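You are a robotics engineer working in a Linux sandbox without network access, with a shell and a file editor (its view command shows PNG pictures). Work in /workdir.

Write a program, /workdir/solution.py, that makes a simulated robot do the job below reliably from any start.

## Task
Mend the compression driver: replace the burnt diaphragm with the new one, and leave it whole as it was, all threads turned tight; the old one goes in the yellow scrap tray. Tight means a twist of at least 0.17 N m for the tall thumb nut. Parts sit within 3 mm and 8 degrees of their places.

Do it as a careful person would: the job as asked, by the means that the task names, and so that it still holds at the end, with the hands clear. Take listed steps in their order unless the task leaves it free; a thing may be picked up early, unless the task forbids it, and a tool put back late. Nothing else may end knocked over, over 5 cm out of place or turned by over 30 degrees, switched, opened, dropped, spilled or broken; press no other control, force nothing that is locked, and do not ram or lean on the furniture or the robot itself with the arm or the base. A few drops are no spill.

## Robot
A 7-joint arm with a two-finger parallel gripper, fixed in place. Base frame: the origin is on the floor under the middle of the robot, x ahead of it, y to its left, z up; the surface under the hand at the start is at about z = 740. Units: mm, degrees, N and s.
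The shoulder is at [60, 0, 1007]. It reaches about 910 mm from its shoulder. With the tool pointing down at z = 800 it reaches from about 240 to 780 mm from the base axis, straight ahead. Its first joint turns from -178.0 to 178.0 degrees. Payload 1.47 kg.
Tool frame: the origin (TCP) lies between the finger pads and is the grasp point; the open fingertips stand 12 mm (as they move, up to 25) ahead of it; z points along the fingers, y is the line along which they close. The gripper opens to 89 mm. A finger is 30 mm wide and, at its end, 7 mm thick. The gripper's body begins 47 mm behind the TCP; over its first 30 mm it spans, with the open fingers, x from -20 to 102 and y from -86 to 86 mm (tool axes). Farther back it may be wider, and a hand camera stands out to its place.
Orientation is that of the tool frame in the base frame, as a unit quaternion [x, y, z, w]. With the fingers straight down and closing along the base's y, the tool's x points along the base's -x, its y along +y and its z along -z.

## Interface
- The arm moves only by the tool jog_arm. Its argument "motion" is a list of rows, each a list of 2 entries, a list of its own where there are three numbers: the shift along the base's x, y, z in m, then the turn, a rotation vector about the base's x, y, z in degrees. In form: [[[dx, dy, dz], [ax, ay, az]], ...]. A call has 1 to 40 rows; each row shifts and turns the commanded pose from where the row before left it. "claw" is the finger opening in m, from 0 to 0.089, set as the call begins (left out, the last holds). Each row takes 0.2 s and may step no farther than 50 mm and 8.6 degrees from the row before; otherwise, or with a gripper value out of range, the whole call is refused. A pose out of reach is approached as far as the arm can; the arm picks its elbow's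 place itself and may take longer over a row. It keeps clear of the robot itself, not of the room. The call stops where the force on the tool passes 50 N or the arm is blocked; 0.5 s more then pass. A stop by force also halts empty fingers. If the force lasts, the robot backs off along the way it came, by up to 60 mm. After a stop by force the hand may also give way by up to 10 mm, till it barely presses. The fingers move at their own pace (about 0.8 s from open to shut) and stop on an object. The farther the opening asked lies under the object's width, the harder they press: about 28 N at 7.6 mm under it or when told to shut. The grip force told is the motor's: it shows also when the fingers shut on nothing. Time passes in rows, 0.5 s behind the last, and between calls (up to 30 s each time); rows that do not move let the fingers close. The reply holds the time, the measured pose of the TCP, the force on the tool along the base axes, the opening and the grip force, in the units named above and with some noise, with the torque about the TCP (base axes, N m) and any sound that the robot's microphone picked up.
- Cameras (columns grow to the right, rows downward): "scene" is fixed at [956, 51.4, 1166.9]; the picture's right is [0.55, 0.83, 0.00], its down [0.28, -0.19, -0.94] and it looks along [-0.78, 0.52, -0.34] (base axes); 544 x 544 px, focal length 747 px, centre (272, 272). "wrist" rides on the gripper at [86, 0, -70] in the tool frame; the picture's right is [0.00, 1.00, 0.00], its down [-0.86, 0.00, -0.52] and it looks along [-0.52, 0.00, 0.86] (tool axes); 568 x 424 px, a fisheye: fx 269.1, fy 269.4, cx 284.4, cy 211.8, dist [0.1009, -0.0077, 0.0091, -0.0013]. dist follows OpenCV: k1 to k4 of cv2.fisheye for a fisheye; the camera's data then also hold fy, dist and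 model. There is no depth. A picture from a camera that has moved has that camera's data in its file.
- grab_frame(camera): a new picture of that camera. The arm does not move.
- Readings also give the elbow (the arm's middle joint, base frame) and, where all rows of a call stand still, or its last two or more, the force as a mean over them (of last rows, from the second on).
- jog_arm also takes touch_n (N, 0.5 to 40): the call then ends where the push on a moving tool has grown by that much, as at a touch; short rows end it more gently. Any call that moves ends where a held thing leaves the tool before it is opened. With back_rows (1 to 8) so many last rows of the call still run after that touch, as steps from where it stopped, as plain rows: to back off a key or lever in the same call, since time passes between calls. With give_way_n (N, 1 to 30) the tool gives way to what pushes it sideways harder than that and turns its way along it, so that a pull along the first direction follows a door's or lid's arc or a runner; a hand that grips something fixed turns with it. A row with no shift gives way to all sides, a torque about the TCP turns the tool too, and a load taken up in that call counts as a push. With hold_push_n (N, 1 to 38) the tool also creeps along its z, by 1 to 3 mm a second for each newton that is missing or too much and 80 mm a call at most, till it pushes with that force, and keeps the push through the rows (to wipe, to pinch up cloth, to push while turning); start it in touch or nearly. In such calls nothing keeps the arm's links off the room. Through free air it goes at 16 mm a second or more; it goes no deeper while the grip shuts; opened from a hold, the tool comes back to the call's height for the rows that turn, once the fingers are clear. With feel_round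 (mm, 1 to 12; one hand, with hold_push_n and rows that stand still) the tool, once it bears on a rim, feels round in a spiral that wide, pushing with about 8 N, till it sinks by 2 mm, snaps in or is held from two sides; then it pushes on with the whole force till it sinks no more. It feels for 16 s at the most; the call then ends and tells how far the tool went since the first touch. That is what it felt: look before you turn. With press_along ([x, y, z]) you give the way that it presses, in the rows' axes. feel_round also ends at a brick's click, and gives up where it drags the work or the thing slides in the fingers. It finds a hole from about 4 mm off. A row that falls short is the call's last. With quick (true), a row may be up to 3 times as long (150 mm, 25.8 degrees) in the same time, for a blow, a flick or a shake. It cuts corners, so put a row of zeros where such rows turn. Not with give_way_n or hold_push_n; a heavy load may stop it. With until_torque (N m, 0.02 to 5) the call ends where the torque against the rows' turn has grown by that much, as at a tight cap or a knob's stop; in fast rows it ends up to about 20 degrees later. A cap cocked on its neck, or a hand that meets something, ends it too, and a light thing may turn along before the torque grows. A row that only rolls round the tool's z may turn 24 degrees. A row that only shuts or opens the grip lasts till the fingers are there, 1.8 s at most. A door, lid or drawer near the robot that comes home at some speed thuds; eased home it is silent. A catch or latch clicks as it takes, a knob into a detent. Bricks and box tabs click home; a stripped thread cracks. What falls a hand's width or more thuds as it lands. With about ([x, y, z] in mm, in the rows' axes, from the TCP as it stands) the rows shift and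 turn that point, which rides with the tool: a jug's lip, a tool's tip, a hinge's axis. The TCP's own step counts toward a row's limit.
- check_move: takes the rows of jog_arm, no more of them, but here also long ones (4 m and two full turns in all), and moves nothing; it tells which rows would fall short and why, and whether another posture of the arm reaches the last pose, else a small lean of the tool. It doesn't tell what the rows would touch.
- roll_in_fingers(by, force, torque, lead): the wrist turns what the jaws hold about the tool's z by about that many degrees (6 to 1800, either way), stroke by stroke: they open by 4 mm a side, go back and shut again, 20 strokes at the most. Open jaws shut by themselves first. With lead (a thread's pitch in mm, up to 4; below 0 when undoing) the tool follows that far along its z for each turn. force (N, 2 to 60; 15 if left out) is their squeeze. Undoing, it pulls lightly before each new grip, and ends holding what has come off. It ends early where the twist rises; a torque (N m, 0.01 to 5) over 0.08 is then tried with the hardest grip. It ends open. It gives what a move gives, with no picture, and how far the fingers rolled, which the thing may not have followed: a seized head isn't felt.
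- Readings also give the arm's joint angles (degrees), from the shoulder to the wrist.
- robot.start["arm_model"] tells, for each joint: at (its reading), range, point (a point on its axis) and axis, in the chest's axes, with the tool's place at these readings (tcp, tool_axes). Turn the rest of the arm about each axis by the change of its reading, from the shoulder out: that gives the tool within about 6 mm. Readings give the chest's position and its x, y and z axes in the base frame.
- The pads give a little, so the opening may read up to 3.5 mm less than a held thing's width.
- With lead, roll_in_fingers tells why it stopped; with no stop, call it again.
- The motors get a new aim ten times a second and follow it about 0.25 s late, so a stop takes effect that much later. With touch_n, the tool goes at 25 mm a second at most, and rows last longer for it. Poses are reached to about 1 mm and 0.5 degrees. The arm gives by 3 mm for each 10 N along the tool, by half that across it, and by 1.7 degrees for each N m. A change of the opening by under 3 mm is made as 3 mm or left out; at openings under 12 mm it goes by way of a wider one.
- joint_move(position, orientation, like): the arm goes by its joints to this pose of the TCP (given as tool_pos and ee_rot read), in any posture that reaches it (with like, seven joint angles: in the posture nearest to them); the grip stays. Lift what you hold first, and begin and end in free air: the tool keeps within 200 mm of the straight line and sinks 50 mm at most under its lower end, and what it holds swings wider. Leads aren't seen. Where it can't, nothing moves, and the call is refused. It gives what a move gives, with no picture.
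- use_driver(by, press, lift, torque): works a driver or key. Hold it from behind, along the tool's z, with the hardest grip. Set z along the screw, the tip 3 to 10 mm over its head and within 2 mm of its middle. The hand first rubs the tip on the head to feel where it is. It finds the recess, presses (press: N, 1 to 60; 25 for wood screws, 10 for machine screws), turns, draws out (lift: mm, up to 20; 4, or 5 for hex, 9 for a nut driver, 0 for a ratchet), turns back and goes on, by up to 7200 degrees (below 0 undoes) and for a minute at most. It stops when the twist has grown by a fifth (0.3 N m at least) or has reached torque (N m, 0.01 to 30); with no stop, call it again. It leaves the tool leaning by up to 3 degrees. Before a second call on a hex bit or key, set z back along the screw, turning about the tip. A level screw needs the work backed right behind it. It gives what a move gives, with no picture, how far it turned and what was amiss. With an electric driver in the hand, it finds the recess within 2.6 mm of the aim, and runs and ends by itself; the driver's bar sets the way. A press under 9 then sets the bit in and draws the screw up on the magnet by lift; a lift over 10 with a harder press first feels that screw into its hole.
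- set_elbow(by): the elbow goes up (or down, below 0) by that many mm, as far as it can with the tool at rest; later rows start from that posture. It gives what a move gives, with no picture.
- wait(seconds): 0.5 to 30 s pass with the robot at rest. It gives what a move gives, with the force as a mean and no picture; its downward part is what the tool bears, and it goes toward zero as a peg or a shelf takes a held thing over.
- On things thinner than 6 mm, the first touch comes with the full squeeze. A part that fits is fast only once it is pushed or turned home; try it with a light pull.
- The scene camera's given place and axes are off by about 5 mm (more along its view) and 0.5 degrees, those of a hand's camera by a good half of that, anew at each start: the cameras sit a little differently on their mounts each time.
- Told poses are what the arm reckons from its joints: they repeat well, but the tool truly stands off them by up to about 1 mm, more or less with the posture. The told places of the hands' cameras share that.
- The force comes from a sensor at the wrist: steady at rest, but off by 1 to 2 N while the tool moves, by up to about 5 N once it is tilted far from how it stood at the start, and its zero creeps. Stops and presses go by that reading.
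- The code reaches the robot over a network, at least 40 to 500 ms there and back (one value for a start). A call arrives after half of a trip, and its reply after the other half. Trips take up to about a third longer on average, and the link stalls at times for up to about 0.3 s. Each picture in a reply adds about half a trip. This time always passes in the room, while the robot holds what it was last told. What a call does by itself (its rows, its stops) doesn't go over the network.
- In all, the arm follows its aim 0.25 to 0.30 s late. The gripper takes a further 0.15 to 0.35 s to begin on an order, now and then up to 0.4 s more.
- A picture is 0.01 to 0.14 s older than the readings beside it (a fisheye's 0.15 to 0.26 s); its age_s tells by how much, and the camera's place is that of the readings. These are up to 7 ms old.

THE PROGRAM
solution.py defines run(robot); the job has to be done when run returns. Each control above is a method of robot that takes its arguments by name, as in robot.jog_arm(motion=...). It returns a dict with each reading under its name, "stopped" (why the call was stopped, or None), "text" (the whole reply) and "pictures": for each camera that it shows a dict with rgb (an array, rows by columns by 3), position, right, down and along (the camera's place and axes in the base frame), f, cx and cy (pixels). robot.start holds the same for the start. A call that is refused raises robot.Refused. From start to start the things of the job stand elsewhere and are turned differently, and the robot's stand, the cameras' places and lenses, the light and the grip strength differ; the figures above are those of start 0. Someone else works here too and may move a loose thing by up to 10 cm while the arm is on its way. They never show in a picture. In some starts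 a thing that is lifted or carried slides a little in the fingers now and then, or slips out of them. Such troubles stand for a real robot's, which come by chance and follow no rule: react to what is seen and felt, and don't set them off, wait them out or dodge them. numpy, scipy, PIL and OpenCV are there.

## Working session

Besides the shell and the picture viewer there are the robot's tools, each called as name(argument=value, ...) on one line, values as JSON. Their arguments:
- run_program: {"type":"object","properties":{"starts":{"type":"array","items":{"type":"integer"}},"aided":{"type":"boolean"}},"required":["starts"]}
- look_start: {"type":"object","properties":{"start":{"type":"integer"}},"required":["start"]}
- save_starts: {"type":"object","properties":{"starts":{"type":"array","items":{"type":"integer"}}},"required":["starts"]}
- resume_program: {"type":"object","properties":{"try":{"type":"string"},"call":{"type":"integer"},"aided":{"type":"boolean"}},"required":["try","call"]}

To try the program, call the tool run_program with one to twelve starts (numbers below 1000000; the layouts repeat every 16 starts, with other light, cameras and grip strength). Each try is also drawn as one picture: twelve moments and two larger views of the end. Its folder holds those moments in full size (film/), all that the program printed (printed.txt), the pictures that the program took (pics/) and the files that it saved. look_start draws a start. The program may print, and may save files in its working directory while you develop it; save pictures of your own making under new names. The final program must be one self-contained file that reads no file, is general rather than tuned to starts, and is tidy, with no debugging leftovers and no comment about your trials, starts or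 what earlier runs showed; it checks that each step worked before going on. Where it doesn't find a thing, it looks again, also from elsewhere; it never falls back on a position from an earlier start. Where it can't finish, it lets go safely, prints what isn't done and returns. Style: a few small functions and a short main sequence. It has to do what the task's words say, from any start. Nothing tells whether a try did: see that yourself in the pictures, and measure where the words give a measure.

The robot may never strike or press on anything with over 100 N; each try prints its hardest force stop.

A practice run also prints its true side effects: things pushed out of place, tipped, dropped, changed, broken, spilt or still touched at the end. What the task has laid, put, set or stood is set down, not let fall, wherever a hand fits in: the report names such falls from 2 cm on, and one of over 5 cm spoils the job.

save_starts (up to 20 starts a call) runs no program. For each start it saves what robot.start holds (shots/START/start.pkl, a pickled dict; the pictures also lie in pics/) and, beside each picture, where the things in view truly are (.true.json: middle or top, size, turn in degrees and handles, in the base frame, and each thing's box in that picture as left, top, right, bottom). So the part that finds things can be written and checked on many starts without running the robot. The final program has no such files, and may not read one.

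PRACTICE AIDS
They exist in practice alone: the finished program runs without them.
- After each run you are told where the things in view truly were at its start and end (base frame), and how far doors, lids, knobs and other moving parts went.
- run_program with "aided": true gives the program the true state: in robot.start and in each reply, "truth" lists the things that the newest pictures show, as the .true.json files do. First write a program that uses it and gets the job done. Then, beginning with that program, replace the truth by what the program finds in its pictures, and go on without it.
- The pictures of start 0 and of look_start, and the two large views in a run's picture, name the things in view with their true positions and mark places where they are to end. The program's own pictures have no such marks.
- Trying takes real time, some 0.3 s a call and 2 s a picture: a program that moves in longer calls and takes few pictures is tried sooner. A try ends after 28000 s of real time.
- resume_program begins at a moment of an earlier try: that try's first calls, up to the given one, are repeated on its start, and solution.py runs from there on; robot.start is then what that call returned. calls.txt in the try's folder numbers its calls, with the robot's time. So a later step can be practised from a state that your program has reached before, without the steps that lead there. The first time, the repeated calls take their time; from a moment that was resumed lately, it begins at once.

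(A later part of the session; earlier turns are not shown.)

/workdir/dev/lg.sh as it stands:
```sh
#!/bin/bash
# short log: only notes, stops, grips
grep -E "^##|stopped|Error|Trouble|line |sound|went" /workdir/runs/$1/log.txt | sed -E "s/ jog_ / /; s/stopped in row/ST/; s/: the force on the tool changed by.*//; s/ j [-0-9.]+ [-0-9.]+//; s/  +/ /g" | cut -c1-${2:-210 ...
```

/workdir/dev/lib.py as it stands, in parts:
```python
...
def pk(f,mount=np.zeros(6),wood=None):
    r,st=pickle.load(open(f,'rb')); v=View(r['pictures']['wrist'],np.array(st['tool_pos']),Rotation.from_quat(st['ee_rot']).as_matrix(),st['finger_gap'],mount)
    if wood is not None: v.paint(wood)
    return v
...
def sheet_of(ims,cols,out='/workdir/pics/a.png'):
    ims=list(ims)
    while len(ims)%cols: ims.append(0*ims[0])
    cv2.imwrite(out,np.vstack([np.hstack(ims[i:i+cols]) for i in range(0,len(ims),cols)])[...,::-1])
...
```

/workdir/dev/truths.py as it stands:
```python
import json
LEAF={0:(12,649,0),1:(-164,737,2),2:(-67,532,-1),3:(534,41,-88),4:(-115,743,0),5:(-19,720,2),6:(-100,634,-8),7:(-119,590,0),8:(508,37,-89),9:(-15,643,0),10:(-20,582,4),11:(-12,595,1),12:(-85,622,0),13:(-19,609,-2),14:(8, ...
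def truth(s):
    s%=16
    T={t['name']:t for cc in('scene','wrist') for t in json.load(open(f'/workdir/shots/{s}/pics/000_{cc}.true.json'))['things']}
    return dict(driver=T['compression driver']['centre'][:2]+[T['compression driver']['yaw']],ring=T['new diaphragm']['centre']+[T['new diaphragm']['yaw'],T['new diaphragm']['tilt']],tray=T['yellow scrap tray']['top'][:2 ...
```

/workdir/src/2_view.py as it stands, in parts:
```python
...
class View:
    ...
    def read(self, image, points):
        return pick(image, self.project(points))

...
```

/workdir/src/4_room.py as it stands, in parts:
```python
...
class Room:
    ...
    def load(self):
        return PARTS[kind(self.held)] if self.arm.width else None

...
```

run_program(starts=[4,5,6,8], aided=true)

```text
start 4: the program ran to its end; ended at 1233 s after 556 calls; force stops 0; side effects: none; picture: runs/021_start4/film.png
truly, at the start (base frame, mm): compression driver middle [187.0, 662.0, 773.0], turned -7.0 degrees; new diaphragm middle [-13.0, 496.0, 754.0], turned 107.0 degrees; driver cover middle [187.0, 662.0, 809.0], turned -7.0 degrees; tall thumb nut middle [151.0, 634.0, 819.0], turned -7.0 degrees; tall thumb nut middle [216.0, 626.0, 819.0], turned -7.0 degrees; tall thumb nut middle [224.0, 691.0, 819.0], turned -7.0 degrees; tall thumb nut middle [159.0, 699.0, 819.0], turned -7.0 degrees; yellow scrap tray top [405.0, 572.0, 744.0], turned 0.0 degrees; scrap tray middle [405.0, 572.0, 754.0], turned 0.0 degrees
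truly, at the end (base frame, mm): compression driver middle [187.0, 662.0, 773.0], turned -7.0 degrees; new diaphragm middle [-13.0, 496.0, 754.0], turned 107.0 degrees; driver cover middle [187.0, 662.0, 809.0], turned -7.0 degrees; tall thumb nut middle [-152.0, 559.0, 769.0], turned 145.0 degrees; tall thumb nut middle [216.0, 626.0, 819.0], turned -7.0 degrees; tall thumb nut middle [224.0, 691.0, 819.0], turned -7.0 degrees; tall thumb nut middle [161.0, 818.0, 750.0], turned 5.0 degrees; yellow scrap tray top [405.0, 572.0, 744.0], turned 0.0 degrees; scrap tray middle [405.0, 572.0, 754.0], turned 0.0 degrees; leaflet middle [-115.0, 743.0, 873.0], turned 0.0 degrees
truly, parts that move: electric cross screwdriver shaft turns from 0 (shut) to 360 (open) degrees: -0 at the start, -0 to -0 on the way, -0 at the end; way bar (green end pushed in: it drives in; red: o slides from -5 (shut) to 5 (open) mm: 5 at the start, 5 to 5 on the way, 5 at the end
ok 0; ok 1; ok 2; ok 3; ok 4; ok 5; the hand has no room to look

start 5: the program ran to its end; ended at 637 s after 315 calls; force stops 0; side effects: none; picture: runs/021_start5/film.png
truly, at the start (base frame, mm): compression driver middle [213.0, 492.0, 773.0], turned -8.0 degrees; new diaphragm middle [29.0, 507.0, 755.0], turned -130.0 degrees; driver cover middle [213.0, 492.0, 809.0], turned -8.0 degrees; tall thumb nut middle [176.0, 464.0, 819.0], turned -8.0 degrees; tall thumb nut middle [241.0, 455.0, 819.0], turned -8.0 degrees; tall thumb nut middle [251.0, 520.0, 819.0], turned -8.0 degrees; tall thumb nut middle [185.0, 529.0, 819.0], turned -8.0 degrees; yellow scrap tray top [340.0, 649.0, 744.0], turned 82.0 degrees; scrap tray middle [340.0, 649.0, 754.0], turned 82.0 degrees
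truly, at the end (base frame, mm): compression driver middle [213.0, 492.0, 773.0], turned -8.0 degrees; new diaphragm middle [29.0, 507.0, 755.0], turned -130.0 degrees; driver cover middle [213.0, 492.0, 809.0], turned -8.0 degrees; tall thumb nut middle [-59.0, 534.0, 758.0], turned -38.0 degrees; tall thumb nut middle [241.0, 455.0, 819.0], turned -8.0 degrees; tall thumb nut middle [251.0, 520.0, 819.0], turned -8.0 degrees; tall thumb nut middle [-47.0, 559.0, 769.0], turned 36.0 degrees; yellow scrap tray top [340.0, 649.0, 744.0], turned 82.0 degrees; leaflet middle [-19.0, 720.0, 873.0], turned 2.0 degrees; scrap tray middle [340.0, 649.0, 754.0], turned 82.0 degrees
truly, parts that move: way bar (green end pushed in: it drives in; red: o slides from -5 (shut) to 5 (open) mm: 5 at the start, 5 to 5 on the way, 5 at the end
ok 0; did not find the nut

start 6: the program ran to its end; ended at 975 s after 437 calls; force stops 0; side effects: hf nut3 is still touched; picture: runs/021_start6/film.png
truly, at the start (base frame, mm): compression driver middle [212.0, 504.0, 773.0], turned 14.0 degrees; new diaphragm middle [70.0, 416.0, 748.0], turned -147.0 degrees; driver cover middle [212.0, 504.0, 809.0], turned 14.0 degrees; tall thumb nut middle [188.0, 464.0, 819.0], turned 14.0 degrees; tall thumb nut middle [252.0, 480.0, 819.0], turned 14.0 degrees; tall thumb nut middle [236.0, 544.0, 819.0], turned 14.0 degrees; tall thumb nut middle [172.0, 528.0, 819.0], turned 14.0 degrees; yellow scrap tray top [405.0, 522.0, 744.0], turned 0.0 degrees; scrap tray middle [405.0, 522.0, 754.0], turned 0.0 degrees; brass thumb nut middle [725.0, 360.0, 747.0], turned -180.0 degrees; nylon clamp washer middle [725.0, 435.0, 744.0], turned -180.0 degrees
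truly, at the end (base frame, mm): compression driver middle [212.0, 504.0, 773.0], turned 14.0 degrees; new diaphragm middle [70.0, 416.0, 748.0], turned -147.0 degrees; driver cover middle [212.0, 504.0, 809.0], turned 14.0 degrees; tall thumb nut middle [188.0, 464.0, 819.0], turned 14.0 degrees; tall thumb nut middle [252.0, 480.0, 819.0], turned 14.0 degrees; tall thumb nut middle [-28.0, 496.0, 795.0], turned 177.0 degrees; tall thumb nut middle [-152.0, 510.0, 769.0], turned 93.0 degrees; yellow scrap tray top [405.0, 522.0, 744.0], turned 0.0 degrees; leaflet middle [-100.0, 633.0, 873.0], turned -8.0 degrees
ok 0; ok 1; ok 2; ok 3; the hand met something on its way

start 8: the program ran to its end; ended at 587 s after 284 calls; force stops 1, the hardest at 50 N; side effects: none; picture: runs/021_start8/film.png
truly, at the start (base frame, mm): compression driver middle [330.0, -279.0, 773.0], turned -80.0 degrees; new diaphragm middle [347.0, -19.0, 754.0], turned 133.0 degrees; driver cover middle [330.0, -279.0, 809.0], turned -80.0 degrees; tall thumb nut middle [292.0, -252.0, 819.0], turned -80.0 degrees; tall thumb nut middle [303.0, -317.0, 819.0], turned -80.0 degrees; tall thumb nut middle [368.0, -306.0, 819.0], turned -80.0 degrees; tall thumb nut middle [357.0, -241.0, 819.0], turned -80.0 degrees; yellow scrap tray top [372.0, -455.0, 744.0], turned -90.0 degrees; scrap tray middle [372.0, -455.0, 754.0], turned -90.0 degrees
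truly, at the end (base frame, mm): compression driver middle [330.0, -279.0, 773.0], turned -81.0 degrees; new diaphragm middle [347.0, -19.0, 754.0], turned 133.0 degrees; driver cover middle [330.0, -279.0, 809.0], turned -81.0 degrees; tall thumb nut middle [305.0, 102.0, 769.0], turned -19.0 degrees; tall thumb nut middle [303.0, -317.0, 819.0], turned -81.0 degrees; tall thumb nut middle [368.0, -306.0, 819.0], turned -81.0 degrees; tall thumb nut middle [400.0, -75.0, 761.0], turned -167.0 degrees; yellow scrap tray top [372.0, -455.0, 744.0], turned -90.0 degrees; electric cross screwdriver middle [244.0, 430.0, 899.0], turned -79.0 degrees; way bar (green end pushed in: it drives in; red: o middle [239.0, 428.0, 848.0], slid to 5.0 (shut -5.0, open 5.0); cross screwdriver middle [249.0, 515.0, 841.0], turned -92.0 degrees; tool block middle [247.0, 470.0, 775.0], turned -92.0 degrees; short dowel middle [129.0, 445.0, 761.0], turned 90.0 degrees; woofer screw middle [129.0, 395.0, 756.0], turned 90.0 degrees; short dowel middle [93.0, 445.0, 761.0], turned 90.0 degrees; woofer screw middle [93.0, 395.0, 756.0], turned 90.0 degrees
truly, parts that move: way bar (green end pushed in: it drives in; red: o slides from -5 (shut) to 5 (open) mm: 5 at the start, 5 to 5 on the way, 5 at the end; electric cross screwdriver shaft turns from 0 (shut) to 360 (open) degrees: -0 at the start, -106.5 to -0 on the way, -106.5 at the end
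the hand met something on its way
```

```bash
cd /workdir; cat > dev/drops.py <<'EOF'
import sys,re,ast
for run in sys.argv[1:]:
    print(run); last=None; want=False
    for l in open('/workdir/runs/%s/log.txt'%run):
        if l.startswith('## DROP'): print('  ',l[3:].strip(),end=' '); want=True
        elif ' picture [' in l and want:
            T=ast.literal_eval(l.split(' picture ')[1]); f=[t for t in T if t[0][:4]=='tall' and not (t[1][2] in (819,769) and t[3]==0)]
            if f: print([t[1:] for t in f]); want=False
        elif l.startswith('## =====') and want: print(); want=False
EOF
python3 dev/drops.py 021_start4 021_start5 021_start6 021_start8; dev/lg.sh 021_start4 230 | awk '/drop 0/{f=1} /drop 2/{f=0} f'
```

```text
021_start4
   DROP 0.44 [ 31.3 588.1 816.7] [([62.0, 615.0, 761.0], 80.0, 0)]
   DROP 0.08 [-127.3  564.5  867.2] [([-179.0, 628.0, 750.0], 38.0, 79)]
   DROP 0.6 [ 69.7 620.8 855.7] [([73.0, 627.0, 761.0], 145.0, 0)]
   DROP 0.28 [-65.3 556.9 867.2] [([-58.0, 548.0, 753.0], -25.0, 68)]
   DROP 0.83 [120.1 670.2 889.5] [([-97.0, 561.0, 795.0], -19.0, 1)]
   DROP 0.67 [ 64.5 591.  843.7] [([82.0, 601.0, 761.0], 146.0, 0)]
   DROP 0.87 [141.8 684.4 889.7] [([161.0, 818.0, 750.0], 5.0, 79)]
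021_start5
   DROP 0.39 [ 45.6 547.4 827.3] [([72.0, 544.0, 773.0], 31.0, 0)]
   DROP 0.1 [-79.4 551.9 865.4] [([-59.0, 534.0, 758.0], -38.0, 78)]
021_start6
   DROP 0.41 [ 37.6 483.5 828.3] [([54.0, 485.0, 761.0], 114.0, 0)]
   DROP 0.05 [-151.4  489.   837.7] [([-153.0, 511.0, 795.0], 91.0, 0)]
   DROP 0.56 [ 88.6 488.9 835.9] [([107.0, 492.0, 761.0], 19.0, 0)]
   DROP 0.25 [-126.2  430.9  837.5] [([-151.0, 511.0, 795.0], 93.0, 0)]
   DROP 0.79 [184.5 498.3 918.2] [([51.0, 463.0, 750.0], 132.0, 79)]
021_start8
   DROP 0.44 [357.3 -44.5 832.3] [([400.0, -75.0, 761.0], -167.0, 180)]
## ===== drop 0 nut 1 418.9
## locate nut 1 guess [-95.38 559.42 748.05] rough [-95.88 560.42 744. ] fit [-95.58 559.37 748.04 0. 0. 34.55] 0.82
## grab nut 1 [-95.58 559.37 803.04 0. 0. 105.54] 1.34
## DROP 0.44 [ 31.3 588.1 816.7]
## locate nut 1 guess [ 86.54 635.5 740. ] rough [ 65.04 618.5 744. ] fit [ 62.48 615.8 740.61 0. -0. 84.71] 0.81
## grab nut 1 [ 62.48 615.8 795.61 0. -0. -60.23] 1.3
## hold nut 1 [ -0.03 0.24 -54.99 0.14 0.21 145.13] -> [ 0.78 0.36 -55.42 -0.09 0.04 145.13] 0.89
## square [ 0.81 0.44 -55.42 -0. 0. 145.13] 0.89
198 486.6 [0.0, 0.0, -22.0] 0 {'touch_n': 3.0} -> [-97.1, 559.8, 803.6] -40.2 F [-0.3, 0.6, 0.2] M [-0.07, -0.04, 0.0] g 24.4 28.2 ST 11
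## approach nut 1 [ 0.04 0.25 -0.02]
## locate nut 1 guess [-96.34 559.55 748.18] rough [-96.84 560.55 744. ] fit [-96.39 559.64 748.17 -0. 0. 104.89] 0.78
## ===== drop 1 nut 2 505.4
## locate nut 2 guess [-150.96 559.13 748.05] rough [-149.96 560.13 744. ] fit [-151.05 559.13 747.84 -0. -0. 114.91] 0.82
## grab nut 2 [-151.05 559.13 802.84 -0. -0. 0.68] 1.35
## DROP 0.08 [-127.3 564.5 867.2]
## locate nut 2 guess [-57.96 582.04 740. ] rough [-166.46 619.04 718. ] fit [-61.16 581.49 739.24 0. -0. 117.66] 0.07
## locate nut 2 guess [-166.46 619.04 740. ] rough [-168.46 620.04 718. ] fit [-193.59 642.18 744.75 50.09 56.38 -0. ] 0.53
## stand_up [-193.59 642.18 744.75 50.09 56.38 -0. ] [ -0.5 0.46 -0.5 0.38 -184.38 -0.1 ] [0.97 0.97 0.97 0.97 0.97 0.97]
## grab nut 2 [-161.52 613.68 772.94 26.57 29.9 138.38] 0.44
## hold nut 2 [ 12.76 -0.25 -49.89 0.22 -35.19 -138.3 ] -> [ 12.71 -0.34 -47.35 0.14 -33.92 -138.22] 0.49
249 593.2 [0.0, 0.0, -22.0] 0 {'touch_n': 3.0} -> [-167.0, 564.8, 796.7] 157.8 F [-0.1, 0.3, 0.6] M [-0.02, -0.1, -0.04] g 24.0 28.0 ST 10
## approach nut 2 [-0.83 -0.06 2.11]
## locate nut 2 guess [-152.18 559.64 750.25] rough [-151.18 559.14 744. ] fit [-151.89 558.98 748.15 -0. 0. 19.84] 0.76
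```

```bash
cd /workdir && for s in 4 5 6 8; do echo "-- $s"; dev/lg.sh 021_start$s 230 | tac | awk '{print} /DROP/{exit}' | tac | head -16; done
```

```text
-- 4
## DROP 0.87 [141.8 684.4 889.7]
## locate nut 1 guess [159.97 699.77 790. ] rough [268.97 642.27 718. ] fit [157.35 705.68 790.09 6.74 -1.44 70.03] 0.26
## locate nut 1 guess [268.97 642.27 740. ] rough [223.47 722.77 772. ] fit [269.5 642.05 740. 0. 0. 70.03] 0.0
## locate nut 1 guess [223.47 722.77 772. ] rough [272.47 834.77 744. ] fit [222.03 724.4 763.51 0. -0. 70.03] 0.17
-- 5
## DROP 0.1 [-79.4 551.9 865.4]
## locate nut 2 guess [ -9.68 527.72 740.2 ] rough [-73.18 524.22 718.2 ] fit [-11.28 527.12 738.02 0. -0. 113.21] 0.06
## locate nut 2 guess [-73.18 524.22 740.2 ] rough [-67.68 525.22 718.2 ] fit [-91.83 497.6 764.42 -68.85 61.61 -0. ] 0.32
## locate nut 2 guess [-67.68 525.22 740.2 ] rough [-68.18 524.72 718.2 ] fit [-92.55 497.75 763.4 -67.95 63.45 -0. ] 0.29
## locate nut 2 guess [-68.18 524.72 740.2 ] rough [-67.18 524.22 718.2 ] fit [-92.66 498.05 764.91 -68.52 64.1 -0. ] 0.31
## locate nut 2 guess [ 33.82 522.72 798.2 ] rough [-61.18 567.22 718.2 ] fit [ 34.54 523.42 796.89 -0. 0. 113.21] 0.19
## locate nut 2 guess [-61.18 567.22 740.2 ] rough [ 28.32 506.72 798.2 ] fit [-55.9 570.01 737.76 5.5 -2.46 113.21] 0.12
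## locate nut 2 guess [ 28.32 506.72 798.2 ] rough [-35.18 551.22 772.2 ] fit [ 33.34 505.06 800.5 -3.08 -9.38 113.21] 0.1
## locate nut 2 guess [-35.18 551.22 772.2 ] rough [108.32 531.22 772.2 ] fit [-39.29 554.96 774.52 1.99 6.97 113.21] 0.09
## locate nut 2 guess [108.32 531.22 772.2 ] rough [-24.18 559.22 772.2 ] fit [105.8 531.58 771.38 0. -0. 113.21] 0.04
## locate nut 2 guess [-24.18 559.22 772.2 ] rough [111.82 540.72 772.2 ] fit [-24.03 559. 766.3 0. 0. 113.21] 0.14
-- 6
## DROP 0.79 [184.5 498.3 918.2]
## locate nut 1 guess [223.22 502.49 789.6 ] rough [302.22 467.49 743.6 ] fit [219.06 501.39 790.38 4.96 1.28 201.09] 0.14
## locate nut 1 guess [302.22 467.49 743.6 ] rough [217.72 351.49 717.6 ] fit [305.55 467.42 744.94 0. 0. 201.09] 0.08
## locate nut 1 guess [217.72 351.49 739.6 ] rough [ 89.72 449.99 743.6 ] fit [215.53 347.48 745.86 0. 0. 201.09] 0.13
## locate nut 1 guess [ 89.72 449.99 743.6 ] rough [ 63.72 464.49 717.6 ] fit [ 30.51 460.68 747.68 -9.42 78.3 -0. ] 0.58
## stand_up [ 30.51 460.68 747.68 -9.42 78.3 -0. ] [ -6.88 -0.9 -5.2 -0.59 -186.92 -2.52] [0.97 0.96 0.97 0.96 0.97 0.92]
## free [296.12 414.18 739.6 ] 63.11
## grab nut 1 [ 59.43 464.16 774.59 -0. 0. 186.86] -0.56
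405 905.5 [0.0, 0.0, -29.0] 0 {'touch_n': 3.0} -> [296.6, 421.2, 773.5] 89.8 F [0.1, -0.2, 0.1] M [0.05, -0.01, 0.01] g 24.4 27.5 ST 14
## locate nut 1 guess [296.8 451.14 747.31] rough [296.3 419.14 717.6 ] fit [296.31 451.5 746.39 78.07 0.33 -0. ] 0.4
## locate nut 1 guess [296.3 419.14 739.6 ] rough [295.8 418.64 717.6 ] fit [296.17 452.11 744.34 75.14 0.32 -0. ] 0.54
## stand_up [296.17 452.11 744.34 75.14 0.32 -0. ] [ -0.46 0.96 -0.46 0.96 -200.1 0.96] [0.98 0.96 0.98 0.96 0.98 0.93]
## grab nut 1 [296.35 409.25 772.7 40. 0.17 90.25] 0.94
435 974.9 [-72.1, 17.0, -0.8] 15 -> [-39.2, 485.9, 824.0] -179.3 F [-0.3, -0.4, -0.4] M [0.08, -0.04, 0.02] g 24.0 27.7 ST 2: the arm was blocked (arm near the robot's body); the ["out of reach, approached as far as the arm can: r
-- 8
## DROP 0.44 [357.3 -44.5 832.3]
## locate nut 1 guess [ 356.67 -118.08 739.8 ] rough [ 330.67 -201.08 743.8 ] fit [ 356.08 -117.2 739.33 -0. 0. 14.05] 0.01
## locate nut 1 guess [ 330.67 -201.08 743.8 ] rough [ 387.17 -321.58 771.8 ] fit [ 329.28 -204.75 742.4 5.08 -1.46 14.05] 0.07
## locate nut 1 guess [ 387.17 -321.58 771.8 ] rough None fit [ 381.95 -318.49 768.01 6.23 4.5 14.05] 0.12
## locate nut 1 guess [305.17 72.42 771.8 ] rough None fit [303.79 73.83 773.12 -0. -0. 14.05] 0.06
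## locate nut 1 guess [395.17 -69.58 739.8 ] rough [327.17 69.42 771.8 ] fit [392.46 -65.44 742.72 1.54 6.07 14.05] 0.21
## locate nut 1 guess [327.17 69.42 771.8 ] rough [238.17 145.42 797.8 ] fit [326.22 67.73 775.3 0. -0. 14.05] 0.05
## locate nut 1 guess [238.17 145.42 797.8 ] rough [320.17 102.92 717.8 ] fit [239.89 146. 798.81 -0. -0. 14.05] 0.05
## locate nut 1 guess [320.17 102.92 739.8 ] rough [255.17 150.42 797.8 ] fit [316.09 101.7 737.24 -0. -0. 14.05] 0.16
## locate nut 1 guess [255.17 150.42 797.8 ] rough None fit [251.41 149.43 799.36 1.27 -5.09 14.05] 0.05
284 587.3 [-99.1, 197.4, -186.4] 5 -> [287.8, 417.1, 919.1] 177.0 F [0.7, -0.3, 0.3] M [0.06, 0.09, 0.03] g 70.4 0.1 ST 9: the force on the tool passed its limit at 50 N (the ['stops so far: 1, the hardest at 50 N']
```

```bash
cd /workdir && cat > dev/t14.py <<'EOF'
exec(open('/workdir/dev/lib.py').read())
import re
ims=[]
for run in ('021_start4','021_start5','021_start6','021_start8'):
    L=open('/workdir/runs/%s/log.txt'%run).read().split('## DROP')[-1]; ns=[int(x) for x in re.findall(r'^(\d+) picture',L,re.M)]; print(run,ns[:14])
    d=pickle.load(open(sorted(glob.glob('/workdir/runs/%s/room*.pkl'%run))[-1],'rb'))
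    for n in ns[:2]:
        v=pk('/workdir/runs/%s/v%03d.pkl'%(run,n),d['mount'],d['wood'])
        a=(255*(v.rgb/255)**.8).astype(np.uint8); b=np.dstack([v.maps['black']*255]*3).astype(np.uint8)
        ims+=[cv2.resize(x,None,fx=.6,fy=.6,interpolation=cv2.INTER_AREA) for x in (a,b)]
sheet_of(ims,4)
EOF
python3 dev/t14.py
```

```text
021_start4 [532, 536, 539, 542, 545, 549, 552, 556]
021_start5 [208, 212, 215, 218, 221, 224, 227, 230, 233, 236, 239, 243, 246, 249]
021_start6 [361, 364, 367, 370, 373, 376, 379, 382, 389, 392, 395, 398, 410, 413]
021_start8 [152, 155, 158, 161, 164, 171, 174, 177, 181, 184, 187, 190, 197, 201]
```

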